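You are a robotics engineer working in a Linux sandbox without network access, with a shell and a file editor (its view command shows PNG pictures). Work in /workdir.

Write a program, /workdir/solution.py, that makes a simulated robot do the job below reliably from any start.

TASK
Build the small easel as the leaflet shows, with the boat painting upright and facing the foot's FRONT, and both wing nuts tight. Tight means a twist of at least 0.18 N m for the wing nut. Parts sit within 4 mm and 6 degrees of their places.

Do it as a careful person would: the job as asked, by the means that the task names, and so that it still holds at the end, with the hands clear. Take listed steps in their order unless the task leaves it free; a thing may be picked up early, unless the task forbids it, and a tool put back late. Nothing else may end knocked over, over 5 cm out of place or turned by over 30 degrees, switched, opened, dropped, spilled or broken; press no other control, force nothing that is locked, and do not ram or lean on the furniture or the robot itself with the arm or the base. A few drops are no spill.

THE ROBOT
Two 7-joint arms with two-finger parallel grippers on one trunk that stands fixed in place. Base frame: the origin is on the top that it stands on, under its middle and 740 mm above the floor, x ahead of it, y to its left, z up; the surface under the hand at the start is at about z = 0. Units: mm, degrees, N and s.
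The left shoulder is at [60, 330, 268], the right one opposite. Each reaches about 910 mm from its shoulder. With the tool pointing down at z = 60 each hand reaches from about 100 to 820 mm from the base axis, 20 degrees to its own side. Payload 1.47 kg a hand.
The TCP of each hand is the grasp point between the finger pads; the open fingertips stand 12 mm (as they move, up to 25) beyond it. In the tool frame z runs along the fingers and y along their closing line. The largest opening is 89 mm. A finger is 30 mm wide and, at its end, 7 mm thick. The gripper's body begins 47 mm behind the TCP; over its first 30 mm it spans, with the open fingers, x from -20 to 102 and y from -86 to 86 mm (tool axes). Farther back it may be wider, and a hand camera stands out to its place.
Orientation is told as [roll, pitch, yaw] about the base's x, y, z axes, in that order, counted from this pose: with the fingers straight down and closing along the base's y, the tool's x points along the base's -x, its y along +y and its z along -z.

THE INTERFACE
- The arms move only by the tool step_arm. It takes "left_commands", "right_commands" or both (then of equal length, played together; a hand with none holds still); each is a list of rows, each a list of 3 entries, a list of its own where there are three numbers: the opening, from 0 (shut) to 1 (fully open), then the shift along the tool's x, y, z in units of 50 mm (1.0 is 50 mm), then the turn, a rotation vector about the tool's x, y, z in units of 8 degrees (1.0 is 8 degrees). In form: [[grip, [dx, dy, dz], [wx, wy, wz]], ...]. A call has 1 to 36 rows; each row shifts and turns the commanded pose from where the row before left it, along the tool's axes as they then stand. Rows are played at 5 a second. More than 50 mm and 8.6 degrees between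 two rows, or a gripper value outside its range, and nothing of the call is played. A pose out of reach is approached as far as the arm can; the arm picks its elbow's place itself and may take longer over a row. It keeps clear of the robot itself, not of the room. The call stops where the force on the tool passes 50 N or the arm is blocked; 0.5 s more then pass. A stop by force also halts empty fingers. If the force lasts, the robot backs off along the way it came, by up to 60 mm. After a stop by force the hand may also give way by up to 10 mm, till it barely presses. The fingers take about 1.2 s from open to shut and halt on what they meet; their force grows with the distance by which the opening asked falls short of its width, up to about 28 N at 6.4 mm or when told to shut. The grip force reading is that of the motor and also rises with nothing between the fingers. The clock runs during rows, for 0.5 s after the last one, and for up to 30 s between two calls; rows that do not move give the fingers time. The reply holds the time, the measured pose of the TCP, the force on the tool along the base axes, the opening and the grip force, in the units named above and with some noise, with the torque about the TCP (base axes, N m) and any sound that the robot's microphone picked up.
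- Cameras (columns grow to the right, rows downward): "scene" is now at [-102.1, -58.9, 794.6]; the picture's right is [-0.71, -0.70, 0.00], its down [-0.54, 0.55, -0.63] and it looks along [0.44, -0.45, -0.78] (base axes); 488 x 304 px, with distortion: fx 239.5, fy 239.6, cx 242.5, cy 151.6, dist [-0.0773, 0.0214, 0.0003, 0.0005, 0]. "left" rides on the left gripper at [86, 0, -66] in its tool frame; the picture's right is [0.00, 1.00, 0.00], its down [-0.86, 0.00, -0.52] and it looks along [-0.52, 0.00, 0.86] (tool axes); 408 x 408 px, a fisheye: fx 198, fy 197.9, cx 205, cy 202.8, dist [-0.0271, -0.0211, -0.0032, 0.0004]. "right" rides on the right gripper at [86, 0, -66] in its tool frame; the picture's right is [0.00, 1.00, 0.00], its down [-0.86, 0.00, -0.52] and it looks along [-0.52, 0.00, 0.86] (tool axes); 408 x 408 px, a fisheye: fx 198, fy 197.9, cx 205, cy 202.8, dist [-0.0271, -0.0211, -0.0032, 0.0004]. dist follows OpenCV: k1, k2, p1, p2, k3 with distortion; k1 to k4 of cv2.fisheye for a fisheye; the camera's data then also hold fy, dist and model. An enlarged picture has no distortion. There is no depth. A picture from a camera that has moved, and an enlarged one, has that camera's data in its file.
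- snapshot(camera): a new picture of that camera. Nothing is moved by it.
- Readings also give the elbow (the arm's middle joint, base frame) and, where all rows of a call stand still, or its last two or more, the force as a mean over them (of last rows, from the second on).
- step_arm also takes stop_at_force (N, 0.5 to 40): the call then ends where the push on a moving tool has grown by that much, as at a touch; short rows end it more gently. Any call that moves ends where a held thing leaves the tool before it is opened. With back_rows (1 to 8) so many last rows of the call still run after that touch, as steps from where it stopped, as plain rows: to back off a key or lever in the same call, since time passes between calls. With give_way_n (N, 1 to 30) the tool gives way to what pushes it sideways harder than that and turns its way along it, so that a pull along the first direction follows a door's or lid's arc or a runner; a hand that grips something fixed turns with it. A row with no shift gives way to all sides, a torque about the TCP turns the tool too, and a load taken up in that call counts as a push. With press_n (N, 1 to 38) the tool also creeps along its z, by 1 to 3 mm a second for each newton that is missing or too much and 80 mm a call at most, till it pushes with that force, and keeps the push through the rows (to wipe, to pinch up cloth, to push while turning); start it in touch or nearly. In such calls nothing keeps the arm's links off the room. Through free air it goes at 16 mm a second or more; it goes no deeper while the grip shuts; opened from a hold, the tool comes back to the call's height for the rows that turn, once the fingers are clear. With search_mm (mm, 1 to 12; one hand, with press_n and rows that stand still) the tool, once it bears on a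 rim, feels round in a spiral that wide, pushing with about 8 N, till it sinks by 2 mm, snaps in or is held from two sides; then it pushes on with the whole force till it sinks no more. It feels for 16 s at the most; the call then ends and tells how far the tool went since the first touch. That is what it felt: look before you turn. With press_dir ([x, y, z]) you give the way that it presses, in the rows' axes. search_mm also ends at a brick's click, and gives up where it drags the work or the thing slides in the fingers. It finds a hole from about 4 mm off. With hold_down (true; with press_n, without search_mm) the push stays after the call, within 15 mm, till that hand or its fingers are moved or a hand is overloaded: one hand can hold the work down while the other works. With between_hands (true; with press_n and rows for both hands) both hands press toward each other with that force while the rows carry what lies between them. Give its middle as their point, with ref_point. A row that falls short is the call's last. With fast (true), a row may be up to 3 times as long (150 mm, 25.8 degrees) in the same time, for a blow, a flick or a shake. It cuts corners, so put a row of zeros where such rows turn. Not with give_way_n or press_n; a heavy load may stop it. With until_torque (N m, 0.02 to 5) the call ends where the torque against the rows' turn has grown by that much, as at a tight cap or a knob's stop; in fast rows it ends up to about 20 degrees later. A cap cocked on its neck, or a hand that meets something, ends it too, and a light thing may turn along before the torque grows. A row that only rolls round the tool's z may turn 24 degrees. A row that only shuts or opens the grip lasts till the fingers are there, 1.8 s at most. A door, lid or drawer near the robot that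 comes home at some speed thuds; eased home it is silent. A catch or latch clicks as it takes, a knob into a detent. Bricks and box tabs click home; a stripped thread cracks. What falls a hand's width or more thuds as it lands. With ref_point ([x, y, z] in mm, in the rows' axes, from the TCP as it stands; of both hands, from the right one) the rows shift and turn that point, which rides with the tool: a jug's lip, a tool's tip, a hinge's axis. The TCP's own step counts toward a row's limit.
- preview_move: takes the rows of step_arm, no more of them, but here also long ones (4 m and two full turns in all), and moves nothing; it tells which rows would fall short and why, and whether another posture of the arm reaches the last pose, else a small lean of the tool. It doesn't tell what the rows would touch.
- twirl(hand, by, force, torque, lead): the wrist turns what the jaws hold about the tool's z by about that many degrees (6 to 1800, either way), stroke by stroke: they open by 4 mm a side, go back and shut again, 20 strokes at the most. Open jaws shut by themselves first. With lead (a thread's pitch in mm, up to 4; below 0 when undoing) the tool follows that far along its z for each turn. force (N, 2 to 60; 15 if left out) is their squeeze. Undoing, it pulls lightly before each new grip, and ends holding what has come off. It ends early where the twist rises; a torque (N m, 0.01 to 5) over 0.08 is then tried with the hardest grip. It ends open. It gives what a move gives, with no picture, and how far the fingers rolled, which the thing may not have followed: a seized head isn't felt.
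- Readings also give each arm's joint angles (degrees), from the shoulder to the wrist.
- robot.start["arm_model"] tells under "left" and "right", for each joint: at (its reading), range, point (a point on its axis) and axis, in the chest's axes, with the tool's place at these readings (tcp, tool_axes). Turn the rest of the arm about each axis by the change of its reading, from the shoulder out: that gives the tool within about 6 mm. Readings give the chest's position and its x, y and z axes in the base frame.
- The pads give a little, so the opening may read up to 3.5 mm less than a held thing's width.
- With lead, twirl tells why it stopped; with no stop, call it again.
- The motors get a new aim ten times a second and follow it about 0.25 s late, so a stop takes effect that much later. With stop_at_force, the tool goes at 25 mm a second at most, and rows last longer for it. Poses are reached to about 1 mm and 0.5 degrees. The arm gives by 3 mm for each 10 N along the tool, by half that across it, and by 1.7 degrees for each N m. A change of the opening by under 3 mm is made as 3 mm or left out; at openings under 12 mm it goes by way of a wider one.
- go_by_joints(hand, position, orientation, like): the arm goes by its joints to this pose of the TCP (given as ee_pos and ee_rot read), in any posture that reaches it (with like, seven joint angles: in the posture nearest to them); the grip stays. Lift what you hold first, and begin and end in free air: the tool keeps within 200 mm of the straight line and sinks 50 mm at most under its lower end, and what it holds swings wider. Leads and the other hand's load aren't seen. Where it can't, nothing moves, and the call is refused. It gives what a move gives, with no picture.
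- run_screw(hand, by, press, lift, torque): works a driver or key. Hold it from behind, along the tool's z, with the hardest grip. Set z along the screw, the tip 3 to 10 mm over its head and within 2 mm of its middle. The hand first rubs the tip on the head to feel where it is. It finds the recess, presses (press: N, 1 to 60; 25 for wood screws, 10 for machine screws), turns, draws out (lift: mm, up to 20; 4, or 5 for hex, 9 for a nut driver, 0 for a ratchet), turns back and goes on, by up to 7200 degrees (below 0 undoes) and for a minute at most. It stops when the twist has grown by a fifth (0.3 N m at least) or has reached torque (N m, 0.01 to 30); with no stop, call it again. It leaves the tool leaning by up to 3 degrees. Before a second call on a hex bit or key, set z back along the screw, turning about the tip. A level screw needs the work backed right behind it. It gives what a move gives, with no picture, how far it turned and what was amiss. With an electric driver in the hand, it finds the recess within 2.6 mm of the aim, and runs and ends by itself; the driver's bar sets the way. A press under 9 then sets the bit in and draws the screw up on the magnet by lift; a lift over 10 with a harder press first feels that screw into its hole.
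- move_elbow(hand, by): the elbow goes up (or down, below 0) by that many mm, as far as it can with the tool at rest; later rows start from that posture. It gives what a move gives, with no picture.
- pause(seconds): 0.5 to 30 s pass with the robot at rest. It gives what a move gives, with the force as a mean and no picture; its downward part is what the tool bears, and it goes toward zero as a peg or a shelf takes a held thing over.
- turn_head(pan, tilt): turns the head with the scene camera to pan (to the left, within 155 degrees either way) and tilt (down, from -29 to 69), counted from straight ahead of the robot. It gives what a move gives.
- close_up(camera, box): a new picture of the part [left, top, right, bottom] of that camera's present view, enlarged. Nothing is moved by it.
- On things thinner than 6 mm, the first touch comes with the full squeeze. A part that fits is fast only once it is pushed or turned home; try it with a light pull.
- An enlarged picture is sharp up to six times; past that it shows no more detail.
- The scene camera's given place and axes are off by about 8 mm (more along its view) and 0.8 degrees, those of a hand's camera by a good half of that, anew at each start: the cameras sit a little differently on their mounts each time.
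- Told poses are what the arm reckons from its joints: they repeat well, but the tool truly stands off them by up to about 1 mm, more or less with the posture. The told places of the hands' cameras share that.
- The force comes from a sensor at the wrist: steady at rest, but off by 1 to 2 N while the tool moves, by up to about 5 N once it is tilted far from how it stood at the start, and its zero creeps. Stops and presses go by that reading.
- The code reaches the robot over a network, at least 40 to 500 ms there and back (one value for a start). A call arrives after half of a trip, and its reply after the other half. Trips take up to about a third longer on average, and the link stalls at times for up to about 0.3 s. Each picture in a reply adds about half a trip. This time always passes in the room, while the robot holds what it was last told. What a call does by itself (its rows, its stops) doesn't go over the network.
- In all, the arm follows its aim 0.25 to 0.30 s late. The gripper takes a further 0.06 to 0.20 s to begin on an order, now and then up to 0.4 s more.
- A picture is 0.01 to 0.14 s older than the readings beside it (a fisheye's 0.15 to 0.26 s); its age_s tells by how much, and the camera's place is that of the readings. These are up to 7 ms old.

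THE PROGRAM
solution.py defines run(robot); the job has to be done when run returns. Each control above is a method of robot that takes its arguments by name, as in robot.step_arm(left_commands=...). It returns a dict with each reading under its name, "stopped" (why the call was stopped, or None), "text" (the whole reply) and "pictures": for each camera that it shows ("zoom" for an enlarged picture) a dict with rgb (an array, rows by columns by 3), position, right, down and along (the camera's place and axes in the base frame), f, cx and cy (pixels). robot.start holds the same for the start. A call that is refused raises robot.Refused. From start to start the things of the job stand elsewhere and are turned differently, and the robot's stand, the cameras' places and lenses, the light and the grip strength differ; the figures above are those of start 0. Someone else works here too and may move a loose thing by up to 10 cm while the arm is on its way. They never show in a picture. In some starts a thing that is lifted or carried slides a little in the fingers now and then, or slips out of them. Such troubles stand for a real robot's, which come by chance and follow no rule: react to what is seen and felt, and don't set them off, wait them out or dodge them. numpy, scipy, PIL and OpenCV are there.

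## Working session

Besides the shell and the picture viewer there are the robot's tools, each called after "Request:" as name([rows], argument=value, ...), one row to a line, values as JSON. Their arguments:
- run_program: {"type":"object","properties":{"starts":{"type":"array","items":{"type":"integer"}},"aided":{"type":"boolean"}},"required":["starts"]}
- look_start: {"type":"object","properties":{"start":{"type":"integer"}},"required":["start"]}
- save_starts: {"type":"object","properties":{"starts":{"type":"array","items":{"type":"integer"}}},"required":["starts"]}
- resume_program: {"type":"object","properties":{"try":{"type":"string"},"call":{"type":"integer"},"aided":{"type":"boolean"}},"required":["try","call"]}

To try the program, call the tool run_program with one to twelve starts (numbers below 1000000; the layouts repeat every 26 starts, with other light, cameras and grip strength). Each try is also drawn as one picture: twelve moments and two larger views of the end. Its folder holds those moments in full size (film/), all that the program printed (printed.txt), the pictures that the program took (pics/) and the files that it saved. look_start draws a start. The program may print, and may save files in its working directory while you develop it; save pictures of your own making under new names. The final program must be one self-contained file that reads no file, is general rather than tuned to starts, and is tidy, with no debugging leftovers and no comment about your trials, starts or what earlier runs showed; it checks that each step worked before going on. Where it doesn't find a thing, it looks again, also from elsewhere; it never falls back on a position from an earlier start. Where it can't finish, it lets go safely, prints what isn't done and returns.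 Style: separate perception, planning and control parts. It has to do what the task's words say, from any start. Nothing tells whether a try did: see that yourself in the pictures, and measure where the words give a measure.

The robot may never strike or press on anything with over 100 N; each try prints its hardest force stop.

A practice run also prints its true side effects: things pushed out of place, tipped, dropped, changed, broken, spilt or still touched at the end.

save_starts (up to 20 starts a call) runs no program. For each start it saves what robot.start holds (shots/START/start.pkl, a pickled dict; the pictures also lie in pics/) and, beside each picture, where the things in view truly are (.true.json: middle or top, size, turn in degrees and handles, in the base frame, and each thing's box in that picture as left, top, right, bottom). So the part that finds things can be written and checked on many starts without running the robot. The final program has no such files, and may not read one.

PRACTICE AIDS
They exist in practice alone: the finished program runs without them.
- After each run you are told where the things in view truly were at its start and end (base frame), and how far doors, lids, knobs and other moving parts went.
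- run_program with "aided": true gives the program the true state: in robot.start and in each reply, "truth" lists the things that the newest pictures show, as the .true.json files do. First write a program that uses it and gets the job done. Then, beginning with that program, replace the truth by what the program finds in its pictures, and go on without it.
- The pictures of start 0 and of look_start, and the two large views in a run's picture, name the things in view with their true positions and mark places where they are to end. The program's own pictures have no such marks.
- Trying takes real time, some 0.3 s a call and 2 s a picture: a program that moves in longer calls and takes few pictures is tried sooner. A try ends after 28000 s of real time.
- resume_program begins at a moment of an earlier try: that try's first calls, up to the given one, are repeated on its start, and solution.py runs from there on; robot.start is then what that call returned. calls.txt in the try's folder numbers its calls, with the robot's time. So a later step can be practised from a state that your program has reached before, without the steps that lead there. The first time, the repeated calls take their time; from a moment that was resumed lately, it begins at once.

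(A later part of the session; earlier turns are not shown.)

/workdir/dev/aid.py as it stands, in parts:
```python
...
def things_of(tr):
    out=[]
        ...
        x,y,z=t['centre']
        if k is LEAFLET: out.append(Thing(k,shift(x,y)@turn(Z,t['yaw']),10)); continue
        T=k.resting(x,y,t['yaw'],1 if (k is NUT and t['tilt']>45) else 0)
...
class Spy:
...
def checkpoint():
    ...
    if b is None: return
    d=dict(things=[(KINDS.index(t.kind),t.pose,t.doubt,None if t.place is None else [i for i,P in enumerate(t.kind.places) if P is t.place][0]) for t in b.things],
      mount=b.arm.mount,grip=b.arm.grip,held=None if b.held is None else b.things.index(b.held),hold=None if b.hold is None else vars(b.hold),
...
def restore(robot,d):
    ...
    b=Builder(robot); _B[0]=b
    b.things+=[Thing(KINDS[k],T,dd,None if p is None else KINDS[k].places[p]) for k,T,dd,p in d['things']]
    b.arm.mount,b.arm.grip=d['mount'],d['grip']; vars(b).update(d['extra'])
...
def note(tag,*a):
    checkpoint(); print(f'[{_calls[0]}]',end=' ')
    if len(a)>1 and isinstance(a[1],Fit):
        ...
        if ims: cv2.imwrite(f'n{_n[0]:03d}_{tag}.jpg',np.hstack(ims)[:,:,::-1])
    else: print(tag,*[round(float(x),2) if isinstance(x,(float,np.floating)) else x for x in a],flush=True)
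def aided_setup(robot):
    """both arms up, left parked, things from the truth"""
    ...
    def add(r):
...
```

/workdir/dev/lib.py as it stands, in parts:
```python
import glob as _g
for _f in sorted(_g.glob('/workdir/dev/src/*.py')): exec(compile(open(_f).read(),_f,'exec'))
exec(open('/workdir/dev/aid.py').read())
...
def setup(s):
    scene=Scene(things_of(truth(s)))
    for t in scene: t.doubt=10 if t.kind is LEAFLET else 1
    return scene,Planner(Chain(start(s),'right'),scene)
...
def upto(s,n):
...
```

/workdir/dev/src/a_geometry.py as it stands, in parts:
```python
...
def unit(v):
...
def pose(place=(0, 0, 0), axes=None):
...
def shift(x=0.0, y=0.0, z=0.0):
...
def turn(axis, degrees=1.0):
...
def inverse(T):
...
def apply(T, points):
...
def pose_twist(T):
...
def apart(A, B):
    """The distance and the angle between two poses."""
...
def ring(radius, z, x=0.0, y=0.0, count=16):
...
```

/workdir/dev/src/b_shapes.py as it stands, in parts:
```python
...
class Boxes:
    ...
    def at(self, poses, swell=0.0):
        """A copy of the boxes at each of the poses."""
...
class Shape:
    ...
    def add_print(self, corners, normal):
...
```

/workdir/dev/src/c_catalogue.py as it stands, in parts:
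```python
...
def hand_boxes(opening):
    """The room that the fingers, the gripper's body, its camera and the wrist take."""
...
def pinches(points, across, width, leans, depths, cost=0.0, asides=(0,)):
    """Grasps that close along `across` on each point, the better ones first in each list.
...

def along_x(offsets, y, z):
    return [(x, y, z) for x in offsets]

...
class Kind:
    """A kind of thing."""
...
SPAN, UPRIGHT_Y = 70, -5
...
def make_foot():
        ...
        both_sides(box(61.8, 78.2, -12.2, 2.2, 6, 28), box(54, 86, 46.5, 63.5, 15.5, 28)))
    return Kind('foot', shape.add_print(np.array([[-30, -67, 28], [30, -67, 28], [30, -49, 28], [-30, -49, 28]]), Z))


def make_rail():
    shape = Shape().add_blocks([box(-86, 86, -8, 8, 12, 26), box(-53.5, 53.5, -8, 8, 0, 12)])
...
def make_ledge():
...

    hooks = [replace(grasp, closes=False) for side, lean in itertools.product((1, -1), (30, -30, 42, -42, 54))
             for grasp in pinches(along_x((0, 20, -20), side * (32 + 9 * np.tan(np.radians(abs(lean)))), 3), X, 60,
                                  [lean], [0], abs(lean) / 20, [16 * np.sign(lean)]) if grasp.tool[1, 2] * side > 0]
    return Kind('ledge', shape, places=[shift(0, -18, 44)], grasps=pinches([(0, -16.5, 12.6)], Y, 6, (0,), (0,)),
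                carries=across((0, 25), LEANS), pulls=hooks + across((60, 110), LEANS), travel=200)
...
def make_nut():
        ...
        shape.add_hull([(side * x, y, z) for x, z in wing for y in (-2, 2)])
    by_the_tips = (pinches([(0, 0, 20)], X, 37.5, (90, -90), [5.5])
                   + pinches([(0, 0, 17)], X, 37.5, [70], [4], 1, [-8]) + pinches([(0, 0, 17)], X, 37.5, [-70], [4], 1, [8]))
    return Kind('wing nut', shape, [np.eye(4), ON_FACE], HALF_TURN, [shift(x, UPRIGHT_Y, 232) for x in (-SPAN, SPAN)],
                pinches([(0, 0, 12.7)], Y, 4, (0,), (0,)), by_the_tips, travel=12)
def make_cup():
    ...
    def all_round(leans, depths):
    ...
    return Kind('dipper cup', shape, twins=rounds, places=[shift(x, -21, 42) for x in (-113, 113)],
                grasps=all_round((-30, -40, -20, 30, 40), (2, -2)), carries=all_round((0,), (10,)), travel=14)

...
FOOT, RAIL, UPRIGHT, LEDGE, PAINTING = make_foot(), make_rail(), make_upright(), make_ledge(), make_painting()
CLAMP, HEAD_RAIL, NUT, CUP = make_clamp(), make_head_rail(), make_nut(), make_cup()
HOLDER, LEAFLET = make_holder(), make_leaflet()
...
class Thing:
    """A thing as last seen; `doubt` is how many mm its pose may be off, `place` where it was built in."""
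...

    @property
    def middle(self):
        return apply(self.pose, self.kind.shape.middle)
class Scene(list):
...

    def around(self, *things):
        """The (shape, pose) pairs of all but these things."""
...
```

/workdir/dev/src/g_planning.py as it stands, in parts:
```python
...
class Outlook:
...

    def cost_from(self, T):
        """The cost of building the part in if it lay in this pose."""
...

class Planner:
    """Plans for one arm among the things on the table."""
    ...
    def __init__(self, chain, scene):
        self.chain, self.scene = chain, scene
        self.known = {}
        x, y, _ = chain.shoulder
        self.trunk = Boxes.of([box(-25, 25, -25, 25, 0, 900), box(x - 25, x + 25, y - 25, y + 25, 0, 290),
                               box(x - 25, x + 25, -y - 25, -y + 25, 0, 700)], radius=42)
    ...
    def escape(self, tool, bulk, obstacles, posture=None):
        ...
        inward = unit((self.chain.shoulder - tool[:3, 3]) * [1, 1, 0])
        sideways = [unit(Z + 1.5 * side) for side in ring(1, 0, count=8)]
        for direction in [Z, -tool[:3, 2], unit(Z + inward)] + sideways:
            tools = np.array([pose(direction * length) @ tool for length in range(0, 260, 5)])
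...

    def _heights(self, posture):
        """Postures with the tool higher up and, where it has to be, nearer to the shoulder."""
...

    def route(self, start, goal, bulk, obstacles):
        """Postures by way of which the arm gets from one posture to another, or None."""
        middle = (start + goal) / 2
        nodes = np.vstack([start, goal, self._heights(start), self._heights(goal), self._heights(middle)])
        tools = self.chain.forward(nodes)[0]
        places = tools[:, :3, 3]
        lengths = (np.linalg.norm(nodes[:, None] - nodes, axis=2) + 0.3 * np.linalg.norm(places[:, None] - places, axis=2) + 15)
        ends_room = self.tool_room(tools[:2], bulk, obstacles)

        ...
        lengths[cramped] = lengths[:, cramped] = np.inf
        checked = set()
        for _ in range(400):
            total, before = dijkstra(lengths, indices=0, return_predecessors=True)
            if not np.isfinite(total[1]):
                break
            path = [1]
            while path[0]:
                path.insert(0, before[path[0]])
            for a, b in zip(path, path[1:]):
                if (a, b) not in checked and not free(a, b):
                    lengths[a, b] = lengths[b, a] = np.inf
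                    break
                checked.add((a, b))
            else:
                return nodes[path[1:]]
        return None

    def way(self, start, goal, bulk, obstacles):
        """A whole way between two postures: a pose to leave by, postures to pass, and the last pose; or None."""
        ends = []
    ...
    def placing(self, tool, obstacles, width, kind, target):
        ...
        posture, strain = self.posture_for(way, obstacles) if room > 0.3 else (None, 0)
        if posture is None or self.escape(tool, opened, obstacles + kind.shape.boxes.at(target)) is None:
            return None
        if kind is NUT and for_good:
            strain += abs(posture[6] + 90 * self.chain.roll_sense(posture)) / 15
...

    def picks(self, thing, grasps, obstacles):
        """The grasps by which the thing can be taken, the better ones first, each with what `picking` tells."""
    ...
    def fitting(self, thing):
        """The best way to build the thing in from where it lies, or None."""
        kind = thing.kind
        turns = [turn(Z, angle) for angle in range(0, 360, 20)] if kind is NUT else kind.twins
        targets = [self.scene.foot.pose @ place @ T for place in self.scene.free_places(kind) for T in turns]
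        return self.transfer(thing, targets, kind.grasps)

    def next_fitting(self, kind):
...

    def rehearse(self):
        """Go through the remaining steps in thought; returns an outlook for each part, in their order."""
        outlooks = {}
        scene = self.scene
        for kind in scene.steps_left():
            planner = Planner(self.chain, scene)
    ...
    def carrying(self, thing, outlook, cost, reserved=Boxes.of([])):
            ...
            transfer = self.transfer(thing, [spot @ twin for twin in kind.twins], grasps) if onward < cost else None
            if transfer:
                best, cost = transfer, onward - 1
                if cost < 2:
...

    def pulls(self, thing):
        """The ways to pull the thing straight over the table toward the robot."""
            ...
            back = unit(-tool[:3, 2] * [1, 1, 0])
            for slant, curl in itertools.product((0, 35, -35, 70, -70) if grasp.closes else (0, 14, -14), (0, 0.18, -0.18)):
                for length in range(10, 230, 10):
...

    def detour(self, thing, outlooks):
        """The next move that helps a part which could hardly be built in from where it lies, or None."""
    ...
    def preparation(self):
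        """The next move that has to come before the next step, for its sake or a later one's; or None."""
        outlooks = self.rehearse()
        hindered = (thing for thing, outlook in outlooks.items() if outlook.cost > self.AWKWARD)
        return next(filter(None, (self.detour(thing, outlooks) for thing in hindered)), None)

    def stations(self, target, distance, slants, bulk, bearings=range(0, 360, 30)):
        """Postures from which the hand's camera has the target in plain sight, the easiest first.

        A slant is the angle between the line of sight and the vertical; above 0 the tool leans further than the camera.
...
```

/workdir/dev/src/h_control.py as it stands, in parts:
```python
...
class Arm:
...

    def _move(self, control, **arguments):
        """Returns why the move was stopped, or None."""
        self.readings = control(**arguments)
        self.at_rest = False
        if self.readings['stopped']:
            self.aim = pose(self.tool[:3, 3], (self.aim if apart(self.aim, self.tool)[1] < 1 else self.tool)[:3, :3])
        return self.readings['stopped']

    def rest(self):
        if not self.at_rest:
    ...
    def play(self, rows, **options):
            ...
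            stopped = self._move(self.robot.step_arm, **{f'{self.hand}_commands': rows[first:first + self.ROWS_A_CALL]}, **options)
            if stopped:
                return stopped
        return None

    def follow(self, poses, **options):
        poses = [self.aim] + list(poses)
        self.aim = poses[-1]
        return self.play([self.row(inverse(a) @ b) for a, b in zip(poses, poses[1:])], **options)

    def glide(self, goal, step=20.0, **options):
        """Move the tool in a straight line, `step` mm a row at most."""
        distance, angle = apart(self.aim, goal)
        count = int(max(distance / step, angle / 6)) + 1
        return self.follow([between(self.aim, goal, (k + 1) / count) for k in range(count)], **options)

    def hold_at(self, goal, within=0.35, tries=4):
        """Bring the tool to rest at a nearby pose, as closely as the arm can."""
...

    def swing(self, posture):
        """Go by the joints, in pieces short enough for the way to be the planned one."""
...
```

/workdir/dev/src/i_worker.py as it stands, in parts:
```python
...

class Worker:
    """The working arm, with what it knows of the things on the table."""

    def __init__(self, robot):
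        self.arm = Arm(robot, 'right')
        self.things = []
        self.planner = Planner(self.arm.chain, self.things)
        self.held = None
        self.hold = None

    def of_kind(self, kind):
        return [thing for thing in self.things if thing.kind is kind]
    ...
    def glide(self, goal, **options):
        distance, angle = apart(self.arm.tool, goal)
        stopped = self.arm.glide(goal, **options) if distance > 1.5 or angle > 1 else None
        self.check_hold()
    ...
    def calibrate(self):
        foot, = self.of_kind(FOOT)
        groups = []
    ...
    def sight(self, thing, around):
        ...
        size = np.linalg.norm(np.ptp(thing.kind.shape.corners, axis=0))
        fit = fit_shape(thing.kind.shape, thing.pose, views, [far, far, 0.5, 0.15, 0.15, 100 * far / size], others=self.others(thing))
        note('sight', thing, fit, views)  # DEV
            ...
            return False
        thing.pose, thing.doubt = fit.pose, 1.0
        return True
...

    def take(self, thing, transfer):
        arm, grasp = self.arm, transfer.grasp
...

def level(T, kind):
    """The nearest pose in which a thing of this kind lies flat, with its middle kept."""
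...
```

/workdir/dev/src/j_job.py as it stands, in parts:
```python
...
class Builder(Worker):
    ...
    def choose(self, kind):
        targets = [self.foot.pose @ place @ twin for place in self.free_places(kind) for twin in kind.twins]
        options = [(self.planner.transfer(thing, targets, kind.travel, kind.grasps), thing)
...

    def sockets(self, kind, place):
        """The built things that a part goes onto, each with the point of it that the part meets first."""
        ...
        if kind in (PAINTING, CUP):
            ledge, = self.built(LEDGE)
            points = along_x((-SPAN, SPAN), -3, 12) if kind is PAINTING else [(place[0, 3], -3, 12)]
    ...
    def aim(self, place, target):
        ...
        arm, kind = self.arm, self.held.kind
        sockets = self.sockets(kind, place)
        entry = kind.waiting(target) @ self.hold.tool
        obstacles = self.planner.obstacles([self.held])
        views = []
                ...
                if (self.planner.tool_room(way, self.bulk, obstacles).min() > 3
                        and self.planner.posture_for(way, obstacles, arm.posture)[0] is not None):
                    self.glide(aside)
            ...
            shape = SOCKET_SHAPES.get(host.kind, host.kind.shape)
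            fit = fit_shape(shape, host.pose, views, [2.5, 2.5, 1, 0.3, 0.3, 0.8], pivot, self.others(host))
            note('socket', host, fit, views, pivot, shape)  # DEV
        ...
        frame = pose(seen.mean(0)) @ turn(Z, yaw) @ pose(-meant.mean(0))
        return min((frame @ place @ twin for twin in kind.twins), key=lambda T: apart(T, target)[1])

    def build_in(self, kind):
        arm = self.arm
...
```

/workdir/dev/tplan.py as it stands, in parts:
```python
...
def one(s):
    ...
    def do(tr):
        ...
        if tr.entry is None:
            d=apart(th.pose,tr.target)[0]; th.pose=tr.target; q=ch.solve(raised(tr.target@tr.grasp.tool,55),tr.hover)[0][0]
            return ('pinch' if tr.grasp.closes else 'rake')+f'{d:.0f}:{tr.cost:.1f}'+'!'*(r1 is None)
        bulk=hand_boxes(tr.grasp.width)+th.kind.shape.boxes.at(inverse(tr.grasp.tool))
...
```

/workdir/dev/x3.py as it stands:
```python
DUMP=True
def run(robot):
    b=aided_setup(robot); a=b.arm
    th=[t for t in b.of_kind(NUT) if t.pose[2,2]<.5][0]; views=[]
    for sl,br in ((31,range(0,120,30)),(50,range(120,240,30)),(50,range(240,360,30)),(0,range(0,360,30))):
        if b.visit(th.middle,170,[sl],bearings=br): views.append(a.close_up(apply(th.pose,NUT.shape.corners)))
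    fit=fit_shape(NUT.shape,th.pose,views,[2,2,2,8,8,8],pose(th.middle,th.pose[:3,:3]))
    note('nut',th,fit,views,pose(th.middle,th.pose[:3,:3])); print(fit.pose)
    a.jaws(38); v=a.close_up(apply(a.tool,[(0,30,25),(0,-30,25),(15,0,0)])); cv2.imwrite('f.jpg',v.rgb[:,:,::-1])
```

```bash
cd /workdir/dev; cat > t2.py <<'EOF'
from lib import *
scene,pl=upto(5,9)
for t in scene: t.doubt=min(t.doubt,.5) if t.kind is not LEAFLET else 5
th=scene.loose(CUP)[0]; ob=pl.obstacles([th])
target=max((scene.foot.pose@P for P in CUP.places),key=lambda T:T[0,3])
res=[]
for a in range(0,180,10):
  for lean in list(range(-50,81,10)):
    for z,depth,aside in ((24,2,0),(27,2,0),(27,0,8),(27,0,-8),(27,4,10),(27,4,-10)):
      for g in pinches([(0,0,z)],apply(turn(Z,a),Y),37,[lean],[depth],0,[aside]):
        tool=target@g.tool; r=pl.tool_room(line(raised(tool,36),tool),hand_boxes(41),ob).min()
        if r>0:
            Q,ok=pl.chain.postures(tool); _,pp,_=pl.chain.forward(Q[0,0]); wrist=tool[:3,3]-247*tool[:3,2]
            res.append((round(np.linalg.norm(wrist-pl.chain.shoulder)),round(r,1),a,lean,z,depth,aside,g.tool[:3,2].round(2),Q[0,0].round(),ok[0,0]))
res.sort(key=lambda r:r[0])
for r in res[:22]: print(*r)
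EOF
python t2.py
```

```text
745 2.1 70 -30 27 0 8 [ 0.17  0.47 -0.87] [ 22.  72.   0.  29. -26.  93. -60.] False
765 3.1 60 -30 27 0 8 [ 0.25  0.43 -0.87] [ 21.  91.   0.  15. -23. 112. -57.] False
771 0.3 80 70 27 0 8 [ 0.16  0.93 -0.34] [ 33. 108.   0.   3. -66. 124.  94.] False
773 0.8 120 -30 27 0 8 [ 0.25 -0.43 -0.87] [  1.  76.   0.  16.  23. 103.  51.] False
778 0.1 50 -30 24 2 0 [ 0.32  0.38 -0.87] [ 20.  75.   0.  16. -21. 105. -47.] False
778 1.4 50 -30 27 2 0 [ 0.32  0.38 -0.87] [ 20.  75.   0.  16. -21. 106. -47.] False
784 3.7 50 -30 27 0 8 [ 0.32  0.38 -0.87] [ 20.  74.   0.  17. -21. 105. -46.] False
784 0.0 50 -30 27 4 10 [ 0.32  0.38 -0.87] [ 20.  75.   0.  17. -21. 105. -46.] False
784 1.0 60 -40 27 2 0 [ 0.32  0.56 -0.77] [ 24.  76.   0.  18. -31. 107. -54.] False
784 1.4 80 80 27 0 8 [ 0.17  0.97 -0.17] [ 34.  91.   0.  18. -67. 112. 119.] False
784 0.1 130 -30 24 2 0 [ 0.32 -0.38 -0.87] [  3.  74.   0.  18.  20. 106.  43.] False
786 0.1 100 70 27 0 8 [ 0.16 -0.93 -0.34] [  -9.   83.    0.   24.   59.  110. -119.] False
789 1.7 0 -20 27 0 8 [ 0.34  0.   -0.94] [ 11.  72.   0.  18.  -1. 104.  -2.] False
790 0.6 0 -20 27 4 10 [ 0.34  0.   -0.94] [ 11.  73.   0.  18.  -1. 104.  -2.] False
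790 0.8 130 -30 27 0 8 [ 0.32 -0.38 -0.87] [  3.  73.   0.  19.  19. 106.  43.] False
792 1.5 70 60 27 0 8 [ 0.3   0.81 -0.5 ] [ 30.  81.   0.  17. -48. 112. 119.] False
793 0.1 40 -30 24 2 0 [ 0.38  0.32 -0.87] [ 18.  61.   0.  49. -17.  89. -33.] False
793 3.1 40 -30 27 2 0 [ 0.38  0.32 -0.87] [ 18.  61.   0.  47. -17.  90. -33.] False
793 0.7 120 -40 27 2 0 [ 0.32 -0.56 -0.77] [ -1.  75.   0.  19.  29. 108.  51.] False
797 0.2 100 80 27 4 10 [ 0.17 -0.97 -0.17] [ -11.   89.    0.   17.   65.  114. -120.] False
798 0.1 140 -30 24 2 0 [ 0.38 -0.32 -0.87] [  4.  97.   0.   1.  18. 129.  42.] False
798 3.1 140 -30 27 2 0 [ 0.38 -0.32 -0.87] [  5.  71.   0.  26.  15. 104.  33.] False
```

```bash
cd /workdir/dev; python - <<'EOF'
def sub(f,a,b,n=1):
    s=open(f).read(); assert a in s,(f,a); open(f,'w').write(s.replace(a,b,n))
def cut(f,a,b,new):
    s=open(f).read(); i=s.index(a); j=s.index(b,i); open(f,'w').write(s[:i]+new+s[j:])
f='src/c_catalogue.py'
sub(f,'''def along_x(''','''def by_a_corner(x, y, z, width, lean, corner, cost):
    """Grasps that close along x and lean toward y or -y, with the fingertips' lower (1) or upper (-1) corner at the point."""
    return [grasp for side, sense in itertools.product((1, -1), (1, -1))
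            for grasp in pinches([(x, side * y, z)], X, width, [sense * lean], [0], cost, [16 * sense * corner])
            if grasp.tool[1, 2] * side > 0]


def along_x(''')
cut(f,'    by_the_tips = (',"    return Kind('wing nut'",'''    by_the_tips = [grasp for lean, z, cost in ((90, 35, 0), (80, 33, 0), (72, 32, 1), (45, 22.5, 2), (38, 21, 2))
                   for grasp in by_a_corner(0, 6, z, 37.5, lean, -1, cost)]
''')
cut(f,'    hooks = [',"    return Kind('ledge'",'''    hooks = [replace(grasp, closes=False) for x, lean in itertools.product((0, 25, -25, 50, -50), (30, 42, 54))
             for grasp in by_a_corner(x, 32 + 9 * np.tan(np.radians(lean)), 3, 66, lean, 1, lean / 20 + abs(x) / 25)]
''')
sub(f,'''    return Kind('foot', shape.add_print(np.array([[-30, -67, 28], [30, -67, 28], [30, -49, 28], [-30, -49, 28]]), Z))
''','''    shape.add_print(np.array([[-30, -67, 28], [30, -67, 28], [30, -49, 28], [-30, -49, 28]]), Z)
    return Kind('foot', shape, pulls=[grasp for x, lean in itertools.product((-SPAN, SPAN), (20, 35, 50))
                                      for grasp in by_a_corner(x, -80, 4, 32, lean, 1, lean / 20)])
''')
sub(f,'grasps=all_round((-30, -40, -20, 30, 40), (2, -2))','grasps=all_round((-30, -40, -20, 30, 40, 55), (2, -2))')
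sub(f,'''    def around(self''','''    def with_riders(self, thing):
        """The thing and whatever moves along with it."""
        return [other for other in self if other is thing or (thing.kind is FOOT and other.place is not None)]

    def move(self, thing, T):
        motion = T @ inverse(thing.pose)
        for other in self.with_riders(thing):
            other.pose = motion @ other.pose

    def copy(self):
        return Scene(replace(thing) for thing in self)

    def around(self''')
f='src/g_planning.py'
cut(f,'    def _heights(','    def route(','''    def _waypoints(self, posture):
        """Postures with the tool higher up, nearer to the shoulder or farther off, and to either side."""
        tool = self.chain.forward(posture)[0][0]
        reach = (tool[:3, 3] - self.chain.shoulder) * [1, 1, 0]
        steps = [*itertools.product((50, 110, 180, 260, 340), (0, 0.15, 0.35, -0.4), [0]),
                 *itertools.product((0, 120, 240), (0.03, 0.2), (-110, 110))]
        tools = np.array([pose(Z * rise - share * reach + aside * np.cross(Z, unit(reach))) @ tool for rise, share, aside in steps])
        q, ok = self.chain.solve(tools, np.tile(posture, (len(tools), 1)))
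        return q[ok & self.allowed(q)]

''')
sub(f,'self._heights(start), self._heights(goal), self._heights(middle)','*map(self._waypoints, (start, goal, (start + goal) / 2))')
sub(f,'        middle = (start + goal) / 2\n','')
sub(f,'''        lengths = (np.linalg.norm(nodes[:, None] - nodes, axis=2) + 0.3 * np.linalg.norm(places[:, None] - places, axis=2) + 15)
''','''        lengths = np.linalg.norm(nodes[:, None] - nodes, axis=2) + 0.3 * np.linalg.norm(places[:, None] - places, axis=2) + 15
''')
cut(f,'        checked = set()','    def way(','''        checked = set()
        for _ in range(600):
            total, before = dijkstra(lengths, indices=0, return_predecessors=True)
            if not np.isfinite(total[1]):
                break
            path = [1]
            while path[0]:
                path.insert(0, before[path[0]])
            for a, b in sorted(zip(path, path[1:]), key=min):
                if (a, b) not in checked and not free(a, b):
                    lengths[a, b] = lengths[b, a] = np.inf
                    lengths[[a, b]] += 3
                    break
                checked.add((a, b))
            else:
                return nodes[path[1:]]
        return None

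''')
cut(f,'''    def cost_from(self, T)''','class Planner','''    def cost_from(self, T, moved=None):
        """The cost of building the part in if it, or another thing of the scene, lay in this pose."""
        scene = self.planner.scene
        moved = moved or self.double
        before = [thing.pose for thing in scene]
        scene.move(moved, T)
        transfer = self.planner.fitting(self.double)
        for thing, earlier in zip(scene, before):
            thing.pose = earlier
        return transfer.cost if transfer else np.inf


''')
sub(f,'''        scene = self.scene
        for kind in scene.steps_left():''','''        scene = self.scene.copy()
        for kind in scene.steps_left():''')
cut(f,'    def pulls(self','    def detour(','''    def pulls(self, thing, lengths):
        """The ways to pull the thing over the table toward the robot, straight or in a bow."""
        group = self.scene.with_riders(thing)
        obstacles = self.obstacles(group)
        inward = unit((self.chain.shoulder - thing.middle) * [1, 1, 0])
        for grasp, opening, hover, effort in itertools.islice(self.picks(thing, thing.kind.pulls, self.obstacles([thing])), 8):
            tool = thing.pose @ grasp.tool
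            bulk = sum((other.kind.shape.boxes.at(inverse(tool) @ other.pose) for other in group), hand_boxes(opening))
            room = min(self.tool_room(tool, bulk, obstacles[1:])[0] - 0.5, 8)
            ahead, slants = (inward, (0, 35, -35, 65, -65)) if grasp.closes else (unit(-tool[:3, 2] * [1, 1, 0]), (0, 14, -14))
            for slant, curl, in itertools.product(slants, (0, 0.18, -0.18)):
                for length in lengths:
                    step = apply(turn(Z, slant + curl * length / 2), ahead) * length
                    moved = pose(thing.middle + step) @ turn(Z, curl * length) @ pose(-thing.middle)
                    way = line(tool, moved @ tool, 15)
                    if unit(step) @ inward < 0.3 or self.tool_room(way, bulk, obstacles[1:]).min() < room:
                        break
                    if self.can_follow(way, hover, obstacles) is not None:
                        cost = grasp.cost + effort + length / 60 + 0.7 * bool(slant) + 0.7 * bool(curl)
                        yield Transfer(thing, moved @ thing.pose, grasp, opening, hover, None, cost)

    def pulling(self, thing, outlook):
        """The best pull after which a far part can be built in, or at least be lifted; or None."""
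        obstacles = self.obstacles([thing])
        best, least = None, outlook.cost - 3
        for pull in sorted(self.pulls(thing, range(30, 220, 30)), key=lambda pull: pull.cost):
            if pull.cost / 2 > least - 0.5:
                break
            picks = self.picks(replace(thing, pose=pull.target), thing.kind.grasps + thing.kind.carries, obstacles)
            lifting = min((grasp.cost + effort for grasp, _, _, effort in itertools.islice(picks, 4)), default=np.inf)
            cost = min(outlook.cost_from(pull.target), self.AWKWARD + lifting) + pull.cost / 2
            if cost < least:
                best, least = pull, cost
        return best

    def pulling_easel(self, outlook):
        """A short pull on the easel's foot that brings a part's place within reach, or None."""
        pulls = sorted(self.pulls(self.scene.foot, [40]), key=lambda pull: pull.cost)[:20]
        costs = [outlook.cost_from(pull.target, outlook.planner.scene.foot) + pull.cost / 4 for pull in pulls]
        return pulls[np.argmin(costs)] if min(costs, default=np.inf) < outlook.cost else None

''')
sub(f,'for slant, curl, in','for slant, curl in')
cut(f,'''        outlooks = self.rehearse()
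''','    def stations(','''        outlooks = self.rehearse()
        hindered = (thing for thing, outlook in outlooks.items() if outlook.cost > self.AWKWARD)
        transfer = next(filter(None, (self.detour(thing, outlooks) for thing in hindered)), None)
        first = next(iter(outlooks.values()))
        return transfer or (self.pulling_easel(first) if first.cost == np.inf else None)

''')
sub('tplan.py',"th.pose=tr.target; q=ch.solve(raised","scene.move(th,tr.target); q=ch.solve(raised")
sub('lib.py',"10 if t.kind is LEAFLET","5 if t.kind is LEAFLET")
sub('tplan.py',"10 if t.kind is LEAFLET","5 if t.kind is LEAFLET")
sub('tplan.py',"('pinch' if","(th.kind.name[:4] if")
EOF
export OMP_NUM_THREADS=1; time timeout 570 python tplan.py 3 4 5 6 7 8 9 10 11 12 13 14 16 17
```

```text
 3  back:0/0.1 upri:0/0.3 upri:0/0.4 [rake90:5.0] [ledg:1/0.8] ledg:0/0.1 pain:1/1.8 canv:0/0.2 head:0/0.1 wing:0/1.5 wing:0/1.6 dipp:1/1.3 dipp:1/2.1! 38s
 4  [ledg:2/2.7] [canv:0/0.1] back:1/2.7 upri:0/0.7 upri:0/1.5 ledg:0/0.2 pain:1/1.8 canv:0/0.2 head:0/0.1 wing:0/1.4 [wing:0/2.4] wing:0/1.7 dipp:1/1.3 dipp:2/3.0 23s
 5  [ledg:2/2.3] back:0/0.1 upri:0/0.3 upri:0/0.3 ledg:0/0.2 pain:1/1.4 canv:0/1.1 head:0/0.1 wing:0/1.4 wing:0/1.7 dipp:1/1.3 [foot40:2.4] dipp:1/2.2 317s
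 6  [ledg:4/3.9] back:0/1.3 upri:1/2.3 upri:4/6.5 ledg:0/0.2 pain:1/1.6 canv:0/0.2 head:0/0.1 [wing:1/4.2] [wing:1/2.5] wing:FAIL wing:0/1.6 dipp:1/1.3 dipp:1/1.5 18s
 7  [head:2/5.1] back:0/0.2 upri:0/1.5 upri:1/2.1 ledg:0/0.4 pain:1/1.6 canv:0/0.6 head:2/2.1 wing:0/1.5 [wing:0/3.1] wing:0/1.6 dipp:1/1.3 dipp:1/1.3 17s
 8  [rake60:5.8] [ledg:1/1.3] back:0/0.6 upri:0/0.5 upri:0/0.5 ledg:0/0.2 pain:1/1.7 canv:0/0.2 head:0/0.2 wing:0/1.4 wing:0/1.5 dipp:1/1.3 dipp:1/1.7 31s
 9  [rake30:3.4] back:0/2.1 upri:0/0.5 upri:0/0.9 ledg:0/0.4 pain:1/2.2 canv:0/0.2 head:0/0.1 wing:0/1.2 wing:0/1.8 dipp:1/1.3 dipp:2/3.1 15s
10  [rake30:2.7] [ledg:2/2.3] [canv:2/6.0] back:0/0.1 upri:0/1.3 upri:0/3.4 ledg:0/0.3 pain:1/2.0 canv:1/1.4 head:0/0.1 wing:0/1.4 wing:0/1.5 dipp:1/1.3 dipp:1/1.4 30s
11  [rake30:2.7] [ledg:2/2.4] back:0/1.0 upri:0/1.8 upri:1/3.2 ledg:0/0.1 pain:1/1.4 canv:1/1.3 head:0/0.2 wing:0/1.2 wing:0/1.4 dipp:1/1.5 dipp:1/2.5 27s
12  [rake30:3.4] [canv:0/0.3] back:0/0.3 upri:0/2.4 upri:2/4.9 ledg:0/0.5 pain:1/1.4 canv:0/0.6 head:0/0.1 [wing:0/4.5] [wing:0/2.1] wing:FAIL wing:0/1.3 dipp:1/1.3 dipp:1/1.4 23s
13  [rake60:4.2] back:0/0.8 upri:0/0.3 upri:0/2.5 ledg:0/0.2 pain:1/2.2 canv:0/0.2 head:0/0.2 wing:0/1.3 wing:0/1.5 dipp:1/1.3 dipp:1/1.4 19s
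14  [ledg:1/1.6] back:0/0.1 upri:0/0.3 upri:0/1.3 ledg:0/0.1 pain:1/2.0 canv:0/0.4 head:0/0.1 wing:0/1.8 wing:0/1.9 dipp:1/1.6 dipp:1/3.6! 17s
16  back:0/0.2 upri:0/1.5 upri:0/3.8 [rake120:7.0] ledg:0/0.2 pain:1/1.7 canv:2/3.3 head:0/2.0 [wing:0/3.4] [wing:0/2.0] wing:FAIL wing:0/1.3 dipp:1/1.3 dipp:1/1.4 41s
17  [head:0/0.2] back:0/0.1 upri:0/0.4 upri:0/0.4 ledg:0/0.5 pain:1/1.5 canv:0/2.8 head:0/1.1 wing:0/1.2 [wing:0/1.6] wing:0/1.4 dipp:1/1.3 dipp:1/1.9 21s
real	5m40.513s
user	10m34.447s
sys	0m0.704s
```

```bash
cd /workdir/dev; cat >> lib.py <<'EOF'
EOF
cat > ed.py <<'EOF'
def sub(f,a,b,n=1):
    f='/workdir/dev/'+f; s=open(f).read(); assert a in s,(f,a); open(f,'w').write(s.replace(a,b,n))
def cut(f,a,b,new):
    f='/workdir/dev/'+f; s=open(f).read(); i=s.index(a); j=s.index(b,i) if b else len(s); open(f,'w').write(s[:i]+new+s[j:])
A,B,C,D,E,F,G,H,I,J='src/a_geometry.py src/b_shapes.py src/c_catalogue.py src/d_vision.py src/e_search.py src/f_kinematics.py src/g_planning.py src/h_control.py src/i_worker.py src/j_job.py'.split()
EOF
python - <<'EOF'
from ed import *
sub(G,"        self.known = {}\n","        self.known = {}\n        self.shunned = []\n")
cut(G,'    def picks(self','    def rehearse(','''    def wariness(self, tool):
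        """A cost for tool poses that have led to trouble before."""
        return 3 * sum(distance < 6 and angle < 6 for distance, angle in (apart(tool, T) for T in self.shunned))

    def picks(self, thing, grasps, obstacles):
        """The grasps by which the thing can be taken, the better ones first, each with what `picking` tells."""
        for grasp in sorted(grasps, key=lambda grasp: grasp.cost):
            tool = thing.pose @ grasp.tool
            pick = self._once(self.picking, tool, obstacles, grasp.width)
            if pick:
                yield grasp, pick[0], pick[1], pick[2] + self.wariness(tool)

    def placings(self, kind, grasp, targets, obstacles):
        """The targets at which a thing can be let go from this grasp, each with what `placing` tells."""
        for target in targets:
            tool = target @ grasp.tool
            place = self._once(self.placing, tool, obstacles, grasp.width, kind, target)
            if place:
                yield target, place[0], place[1] + self.wariness(tool)

    def transfer(self, thing, targets, grasps):
        """The best way to bring the thing to one of the target poses, or None."""
        obstacles = self.obstacles([thing])
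        best = None
        for grasp, opening, hover, taking in self.picks(thing, grasps, obstacles):
            if best and grasp.cost >= best.cost - 0.3:
                break
            if not best or grasp.cost + taking < best.cost:
                for target, entry, letting_go in self.placings(thing.kind, grasp, targets, obstacles):
                    cost = grasp.cost + taking + letting_go + np.abs(hover - entry).max() / 300
                    if not best or cost < best.cost:
                        best = Transfer(thing, target, grasp, opening, hover, entry, cost)
        return best

    def targets(self, kind):
        turns = [turn(Z, angle) for angle in range(0, 360, 20)] if kind is NUT else kind.twins
        return [self.scene.foot.pose @ place @ T for place in self.scene.free_places(kind) for T in turns]

    def fitting(self, thing):
        """The best way to build the thing in from where it lies, or None."""
        return self.transfer(thing, self.targets(thing.kind), thing.kind.grasps)

    def passable(self, transfer):
        """Whether there is a way for the arm between the transfer's ends, with the thing in hand."""
        thing, grasp = transfer.thing, transfer.grasp
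        bulk = hand_boxes(grasp.width) + thing.kind.shape.boxes.at(inverse(grasp.tool))
        return self.way(transfer.hover, transfer.entry, bulk, self.obstacles([thing])) is not None

    def next_fitting(self, kind):
        """The best way to build in any loose part of this kind, or None."""
        for _ in range(6):
            best = min(filter(None, map(self.fitting, self.scene.loose(kind))), key=lambda transfer: transfer.cost, default=None)
            if best is None or self.passable(best):
                return best
            self.shunned.append(best.target @ best.grasp.tool)
        return None

''')
sub(G,'''        kind = thing.kind
        grasps = [pick[0] for pick in itertools.islice(self.picks(thing, kind.grasps + kind.carries, self.obstacles([thing])), 30)]
        if kind is NUT and thing.pose[2, 2] < 0.7:
            spots = [rail.pose @ shift(x, 0, 12) @ turn(Z, yaw) for rail in self.scene.built(HEAD_RAIL)
''','''        kind, later = thing.kind, outlook.planner
        grasps = [pick[0] for pick in itertools.islice(self.picks(thing, kind.grasps + kind.carries, self.obstacles([thing])), 30)]
        targets, obstacles = later.targets(kind), later.obstacles([outlook.double])
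        if not any(grasp.cost + effort < cost for grasp in kind.grasps for _, _, effort in later.placings(kind, grasp, targets, obstacles)):
            return None
        if kind is NUT and thing.pose[2, 2] < 0.7:
            vacant = later.scene.steps_left() == self.scene.steps_left()
            spots = [rail.pose @ shift(x, 0, 12) @ turn(Z, yaw) for rail in self.scene.built(HEAD_RAIL) if vacant
''')
sub(G,'''            if transfer:
                best, cost''','''            if transfer and self.passable(transfer):
                best, cost''')
sub(G,'''        if posture is None or self.escape(tool, opened, obstacles + kind.shape.boxes.at(target)) is None:
            return None
''','''        bulk = hand_boxes(width) + kind.shape.boxes.at(inverse(tool) @ target)
        if (posture is None or self.escape(tool, opened, obstacles + kind.shape.boxes.at(target)) is None
                or self.escape(way[0], bulk, obstacles, posture) is None):
            return None
''')
EOF
export OMP_NUM_THREADS=1; time timeout 570 python tplan.py 3 5 6 14 0 1 2 15 18 19 20 21 22 23 24 25
```

```text
 3  back:0/0.1 upri:0/0.3 upri:0/0.4 [rake90:5.0] [ledg:1/0.8] ledg:0/0.1 pain:1/1.8 canv:0/0.2 head:0/0.1 wing:0/1.5 wing:0/1.6 dipp:1/1.3 dipp:2/3.0 58s
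 5  [ledg:2/2.3] back:0/0.1 upri:0/0.3 upri:0/0.3 ledg:0/0.2 pain:1/1.4 canv:0/1.1 head:0/0.1 wing:0/1.4 wing:0/1.7 dipp:1/1.3 dipp:FAIL 58s
 6  [ledg:4/3.9] back:0/1.3 upri:1/2.3 upri:4/6.5 ledg:0/0.2 pain:1/1.6 canv:0/0.2 head:0/0.1 [wing:1/4.2] wing:0/1.0 [wing:1/4.2] wing:0/1.3 dipp:1/1.3 dipp:1/1.5 32s
14  [ledg:1/1.6] back:0/0.1 upri:0/0.3 upri:0/1.3 ledg:0/0.1 pain:1/2.0 canv:0/0.4 head:0/0.1 wing:0/1.8 wing:0/1.9 dipp:1/1.6 [foot40:3.1] dipp:1/1.4 32s
 0  back:0/1.8 upri:0/1.1 upri:0/1.8 ledg:0/0.3 pain:1/1.8 canv:0/0.5 head:0/0.2 wing:0/1.7 [wing:1/3.4] wing:0/1.5 dipp:1/1.4 dipp:1/2.0 23s
 1  back:0/0.1 upri:0/2.0 upri:0/2.9 ledg:0/0.2 pain:1/1.9 canv:1/4.2 head:0/0.2 wing:0/1.3 [wing:0/3.9] wing:0/1.2 dipp:1/1.3 dipp:1/1.4 18s
 2  back:0/0.2 upri:0/1.0 upri:0/2.0 ledg:0/0.3 pain:1/2.2 canv:0/0.1 head:0/0.2 wing:0/1.4 wing:0/1.7 dipp:1/1.3 dipp:1/1.4 14s
15  [rake60:3.3] [ledg:1/1.3] back:0/0.1 upri:0/0.9 upri:1/1.8 ledg:0/0.2 pain:1/1.9 canv:0/0.1 head:0/0.2 wing:0/1.2 [wing:1/3.2] wing:0/1.6 dipp:1/1.3 dipp:1/1.4 38s
18  back:0/0.1 upri:0/0.5 upri:1/1.5 [rake90:4.7] ledg:0/0.2 pain:1/1.5 canv:0/0.2 head:0/0.2 wing:0/1.0 wing:0/1.7 dipp:1/1.3 dipp:1/1.8 43s
19  [canv:0/0.1] back:0/0.2 upri:0/1.0 upri:0/2.0 ledg:0/0.4 pain:1/1.4 canv:0/0.2 head:0/0.2 wing:0/1.3 wing:0/1.8 dipp:1/1.3 dipp:1/1.5 22s
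20  [upri:0/0.3] back:0/0.2 upri:0/2.1 upri:1/2.3 [rake90:5.6] ledg:0/0.9 pain:1/1.8 canv:0/0.2 head:0/0.2 wing:0/1.2 wing:0/1.4 dipp:1/1.3 dipp:1/1.4 63s
21  [rake30:2.7] [ledg:2/2.3] [canv:2/3.2] back:0/1.6 upri:1/1.9 upri:1/3.1 ledg:0/0.5 pain:1/1.7 canv:1/2.3 head:0/0.2 wing:0/1.3 wing:0/1.5 dipp:1/1.3 dipp:1/1.4 42s
22  [ledg:4/4.1] back:0/1.2 upri:1/1.7 upri:1/3.1 ledg:0/0.6 pain:1/1.2 canv:0/0.5 head:0/1.7 wing:0/1.2 wing:0/1.7 dipp:1/1.3 dipp:1/1.3 27s
23  [rake30:3.7] [ledg:2/1.7] back:0/0.3 upri:0/2.1 upri:1/3.1 ledg:0/0.4 pain:1/2.0 canv:0/0.1 head:0/0.2 wing:0/1.2 wing:0/1.2 dipp:1/1.3 dipp:1/1.4 40s
24  [ledg:2/7.2] [canv:0/0.2] back:0/0.2 upri:0/1.5 upri:1/2.8 ledg:0/0.5 pain:1/1.3 canv:0/0.5 head:0/0.2 wing:0/1.4 wing:0/1.9 dipp:1/1.3 dipp:1/1.4 41s
25  [canv:1/7.0] back:0/0.2 upri:1/2.6 upri:0/3.2 ledg:0/0.3 pain:1/2.0 canv:0/1.7 head:0/2.2 wing:0/1.5 wing:0/1.9 dipp:1/1.3 dipp:1/1.8 26s
real	4m54.787s
user	9m34.828s
sys	0m0.907s
```

```bash
cd /workdir/dev; python - <<'EOF'
from ed import *
sub(G,'''        sideways = [unit(Z + 1.5 * side) for side in ring(1, 0, count=8)]
''','''        sideways = [unit(Z * rise + side) for rise in (0.7, 0.1) for side in ring(1, 0, count=12)]
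''')
sub(G,'''            ahead, slants = (inward, (0, 35, -35, 65, -65)) if grasp.closes else (unit(-tool[:3, 2] * [1, 1, 0]), (0, 14, -14))
            for slant, curl in itertools.product(slants, (0, 0.18, -0.18)):
''','''            ahead = inward if grasp.closes else unit(-tool[:3, 2] * [1, 1, 0])
            slants, bend = ((0, 35, -35, 65, -65), 0.4) if grasp.closes else ((0, 14, -14), 0.18)
            for slant, curl in itertools.product(slants, (0, bend, -bend)):
''')
sub(G,"key=lambda pull: pull.cost)[:20]","key=lambda pull: pull.cost)[:30]")
EOF
export OMP_NUM_THREADS=1; time timeout 570 python tplan.py 5 14
```

```text
 5  [ledg:2/2.3] back:0/0.1 upri:0/0.3 upri:0/0.3 ledg:0/0.2 pain:1/1.4 canv:0/1.1 head:0/0.1 wing:0/1.4 wing:0/1.7 dipp:1/1.3 [foot40:2.4] dipp:1/1.9 55s
14  [ledg:1/1.6] back:0/0.1 upri:0/0.3 upri:0/1.3 ledg:0/0.1 pain:1/2.0 canv:0/0.4 head:0/0.1 wing:0/1.8 wing:0/1.9 dipp:1/1.6 dipp:1/3.6 27s
real	0m55.951s
user	1m22.448s
sys	0m0.395s
```

```bash
cd /workdir/dev; python - <<'EOF'
from ed import *
cut(H,'    def _move(self','    def rest(self','''    def _move(self, control, **arguments):
        """Returns why the move was stopped, or None."""
        self.readings = control(**arguments)
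        self.at_rest = False
        return self.readings['stopped']

''')
cut(H,'    def follow(self','    def glide(self','''    def follow(self, poses, **options):
        """Lead the tool through the poses. The rows start from the pose last aimed at, which is finer than the arm's steps."""
        poses = [self.aim] + list(poses)
        stopped = self.play([self.row(inverse(a) @ b) for a, b in zip(poses, poses[1:])], **options)
        self.aim = poses[-1]
        if stopped:
            way = np.vstack([line(a, b, 0.2) for a, b in zip(poses, poses[1:])])
            misses = np.linalg.norm((way - self.tool)[:, :3] * [30, 30, 30, 1], axis=(1, 2))
            self.aim = way[misses.argmin()] if misses.min() < 1.5 else self.tool
        return stopped

''')
cut(H,'    def hold_at(self','    def swing(self','''    def hold_at(self, goal):
        """Bring the tool to rest at a nearby pose in free air, as closely as the arm can."""
        for _ in range(3):
            if self.glide(goal, step=10):
                raise Setback('the hand met something')
            self.rest()
            distance, angle = apart(self.tool, goal)
            if distance < 1.0 and angle < 0.6:
                break
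            print('resync', round(distance, 2), round(angle, 2))  # DEV
            self.aim = self.tool

''')
sub(H,'''            if stopped:
                raise Setback(f'the arm was''','''            if stopped:
                self.aim = self.tool
                raise Setback(f'the arm was''')
cut(I,'class Worker','    @property\n    def bulk','''class Worker:
    """The working arm, with what it knows of the things on the table."""

    def __init__(self, robot):
        self.arm = Arm(robot, 'right')
        self.scene = Scene()
        self.planner = Planner(self.arm.chain, self.scene)
        self.held = None
        self.hold = None

''')
sub(I,'distance, angle = apart(self.arm.tool, goal)\n        stopped = self.arm.glide(goal, **options) if distance > 1.5 or angle > 1 else None','distance, angle = apart(self.arm.aim, goal)\n        stopped = self.arm.glide(goal, **options) if distance > 1.5 or angle > 1 else None')
sub(I,'foot, = self.of_kind(FOOT)','foot = self.scene.foot')
sub(I,'others=self.others(thing)','others=self.scene.around(thing)')
sub(I,'thing.pose, thing.doubt = fit.pose, 1.0','self.scene.move(thing, fit.pose)\n        thing.doubt = min(thing.doubt, 1.0)')
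cut(I,'    def take(self','def level(','''    def reach_round(self, transfer):
        """Take a last look at the thing, and lower the open fingers round it."""
        arm, thing, grasp = self.arm, transfer.thing, transfer.grasp
        planned = thing.pose @ grasp.tool
        self.travel(transfer.hover)
        arm.jaws(transfer.opening + 10)
        if not self.sight(thing, planned[:3, 3]):
            raise Setback(f'the {thing.kind.name} is not where it was')
        tool = level(thing.pose, thing.kind) @ grasp.tool
        if max(apart(tool, planned)) > 10:
            raise Setback(f'the {thing.kind.name} has moved')
        arm.jaws(transfer.opening)
        arm.hold_at(raised(tool, 30))
        if arm.glide(tool, stop_at_force=6):
            note('touch', arm.tool[2, 3] - tool[2, 3], arm.force)  # DEV
            if arm.tool[2, 3] > tool[2, 3] + 2.5:
                raise Setback(f'the fingers met something over the {thing.kind.name}')

    def close_on(self, thing, grasp):
        arm = self.arm
        arm.jaws(0)
        arm.rest()
        grip = inverse(thing.pose) @ arm.tool
        centred = grip @ shift(y=(inverse(grip) @ grasp.tool)[1, 3])
        self.held, self.hold = thing, replace(grasp, tool=pose(centred[:3, 3], grasp.tool[:3, :3]))
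        note('closed', arm.opening, arm.force, pose_twist(inverse(grasp.tool) @ grip))  # DEV
        self.check_hold()

    def take(self, transfer):
        self.reach_round(transfer)
        self.close_on(transfer.thing, transfer.grasp)
        self.glide(raised(self.arm.aim, 45), step=12)

    def withdraw(self):
        clear = self.planner.escape(self.arm.aim, self.bulk, self.planner.obstacles([self.held]), self.arm.posture)
        self.glide(self.arm.aim @ shift(z=-40) if clear is None else clear)

    def release(self):
        """Open the fingers and draw the hand back."""
        self.arm.jaws(self.hold.width + 8)
        self.held = self.hold = None
        self.withdraw()

    def put_down(self, target):
        arm, thing = self.arm, self.held
        tool = target @ self.hold.tool
        arm.hold_at(raised(tool, 14))
        arm.glide(raised(tool, -4), step=3, stop_at_force=4)
        arm.rest()
        self.check_hold()
        note('put', pose_twist(inverse(target) @ thing.pose), arm.force)  # DEV
        if arm.tool[2, 3] > tool[2, 3] + 6:
            raise Setback(f'something lies where the {thing.kind.name} was to go')
        thing.pose, thing.doubt = target, 1.5
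        self.release()

    def pull(self, transfer):
        arm, thing, grasp = self.arm, transfer.thing, transfer.grasp
        self.reach_round(transfer)
        if grasp.closes:
            arm.jaws(0)
        stopped = arm.glide(transfer.target @ grasp.tool, step=6, stop_at_force=20)
        arm.rest()
        note('pulled', stopped, arm.force, arm.opening)  # DEV
        slack = 0 if grasp.closes else 5 * unit(grasp.tool[:3, 2] * [1, 1, 0])
        self.scene.move(thing, level(arm.aim @ inverse(grasp.tool) @ pose(np.zeros(3) + slack), thing.kind))
        arm.jaws(transfer.opening)
        self.glide(raised(arm.aim, HOVER) if grasp.closes else pose(thing.pose[:3, :3] @ slack) @ raised(arm.aim, HOVER))
        thing.doubt = 8.0
        if not self.sight(thing, arm.tool[:3, 3]):
            raise Setback(f'the {thing.kind.name} did not come along')

    def move(self, transfer):
        """Bring a thing to another place on the table."""
        note('move', transfer.thing.kind.name, transfer.entry is None, transfer.cost, transfer.hover.round())  # DEV
        if transfer.entry is None:
            self.pull(transfer)
        else:
            self.take(transfer)
            self.travel(transfer.entry)
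            self.measure_hold()
            self.put_down(transfer.target)


''')
cut(J,'    @property\n    def foot','    def sockets(','')
s=open(J).read()
s=s.replace('self.foot','self.scene.foot').replace('self.built(','self.scene.built(').replace('self.others(host)','self.scene.around(host, self.held)')
s=s.replace("self.planner.posture_for(way, obstacles, arm.posture)[0] is not None","self.planner.can_follow(way, arm.posture, obstacles) is not None")
open(J,'w').write(s)
sub(J,'''        return min((frame @ place @ twin for twin in kind.twins), key=lambda T: apart(T, target)[1])
''','''        return frame @ place @ pose(axes=(inverse(self.planned_foot) @ target)[:3, :3])
''')
sub(J,'''        sockets = self.sockets(kind, place)
''','''        sockets = self.sockets(kind, place)
        turned = pose(axes=(inverse(self.scene.foot.pose) @ target)[:3, :3])
''')
sub(J,"pose(axes=(inverse(self.planned_foot) @ target)[:3, :3])","turned")
cut(J,'    def build_in(','ASIDE = ','''    def prepare(self):
        """Move whatever lies awkwardly for the steps to come."""
        for _ in range(8):
            transfer = self.planner.preparation()
            if transfer is None:
                break
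            self.move(transfer)

    def build_in(self, kind):
        transfer = self.planner.next_fitting(kind)
        if transfer is None or transfer.cost > Planner.AWKWARD:
            self.prepare()
            transfer = self.planner.next_fitting(kind)
        if transfer is None:
            raise Setback(f'the arm has no way to fit the {kind.name}')
        thing, place = transfer.thing, nearest_place(self.scene, kind, transfer.target)
        note('plan', kind.name, transfer.grasp.cost, transfer.cost, transfer.opening, transfer.hover.round(), transfer.entry.round())  # DEV
        self.take(transfer)
        self.travel(transfer.entry)
        target = self.aim(place, transfer.target)
        self.measure_hold()
        if kind is NUT:
            return self.screw(target, place)
        self.lower(target)
        thing.pose, thing.place, thing.doubt = target, place, 0.5
        self.release()

    def lower(self, target):
        """Lower the held part onto its seat; where it lands on a rim instead, feel round in a spiral."""
        arm, kind = self.arm, self.held.kind
        across = unit(arm.tool[:3, 1] * [1, 1, 0])
        height = kind.travel + 4
        for k in range(16):
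            ahead, aside = np.sqrt(k) * np.array([np.cos(2.4 * k), np.sin(2.4 * k)]) * kind.play
            tried = pose(ahead * np.cross(across, Z) + aside * across) @ target @ turn(Z, 0.3 * ((k + 1) % 3 - 1))
            seat = tried @ self.hold.tool
            if not k:
                self.glide(raised(seat, kind.travel + 22))
            arm.hold_at(raised(seat, height))
            stopped = arm.glide(raised(seat, -4), step=5, stop_at_force=6)
            arm.rest()
            self.check_hold()
            left = arm.tool[2, 3] - seat[2, 3]
            note('down', pose_twist(inverse(target) @ self.held.pose), arm.force, arm.torque, bool(stopped))  # DEV
            if left < 4:
                self.measure_hold()
                return
            height = left + 4
            self.glide(raised(arm.aim, 4))
        raise Setback(f'the {kind.name} does not go down into its place')


''')
s=open('aid.py').read().replace('b.things+=','b.scene+=').replace('b.things','b.scene').replace("Thing(k,shift(x,y)@turn(Z,t['yaw']),10)","Thing(k,shift(x,y)@turn(Z,t['yaw']),5)")
s=s.replace("else: print(tag,","else: print(tag,").replace("    checkpoint(); print(f'[{_calls[0]}]',end=' ')","    checkpoint(); print(f'[{_calls[0]}]',end=' ')")
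open('aid.py','w').write(s)
open('x4.py','w').write('''def run(robot):
    b=aided_setup(robot); a=b.arm
    if not RESUME: b.calibrate(); b.prepare()
    for kind in b.scene.steps_left():
        if kind is NUT: break
        b.build_in(kind); note("done")
''')
EOF
python build.py x4.py
```

```text
1847 lines
```

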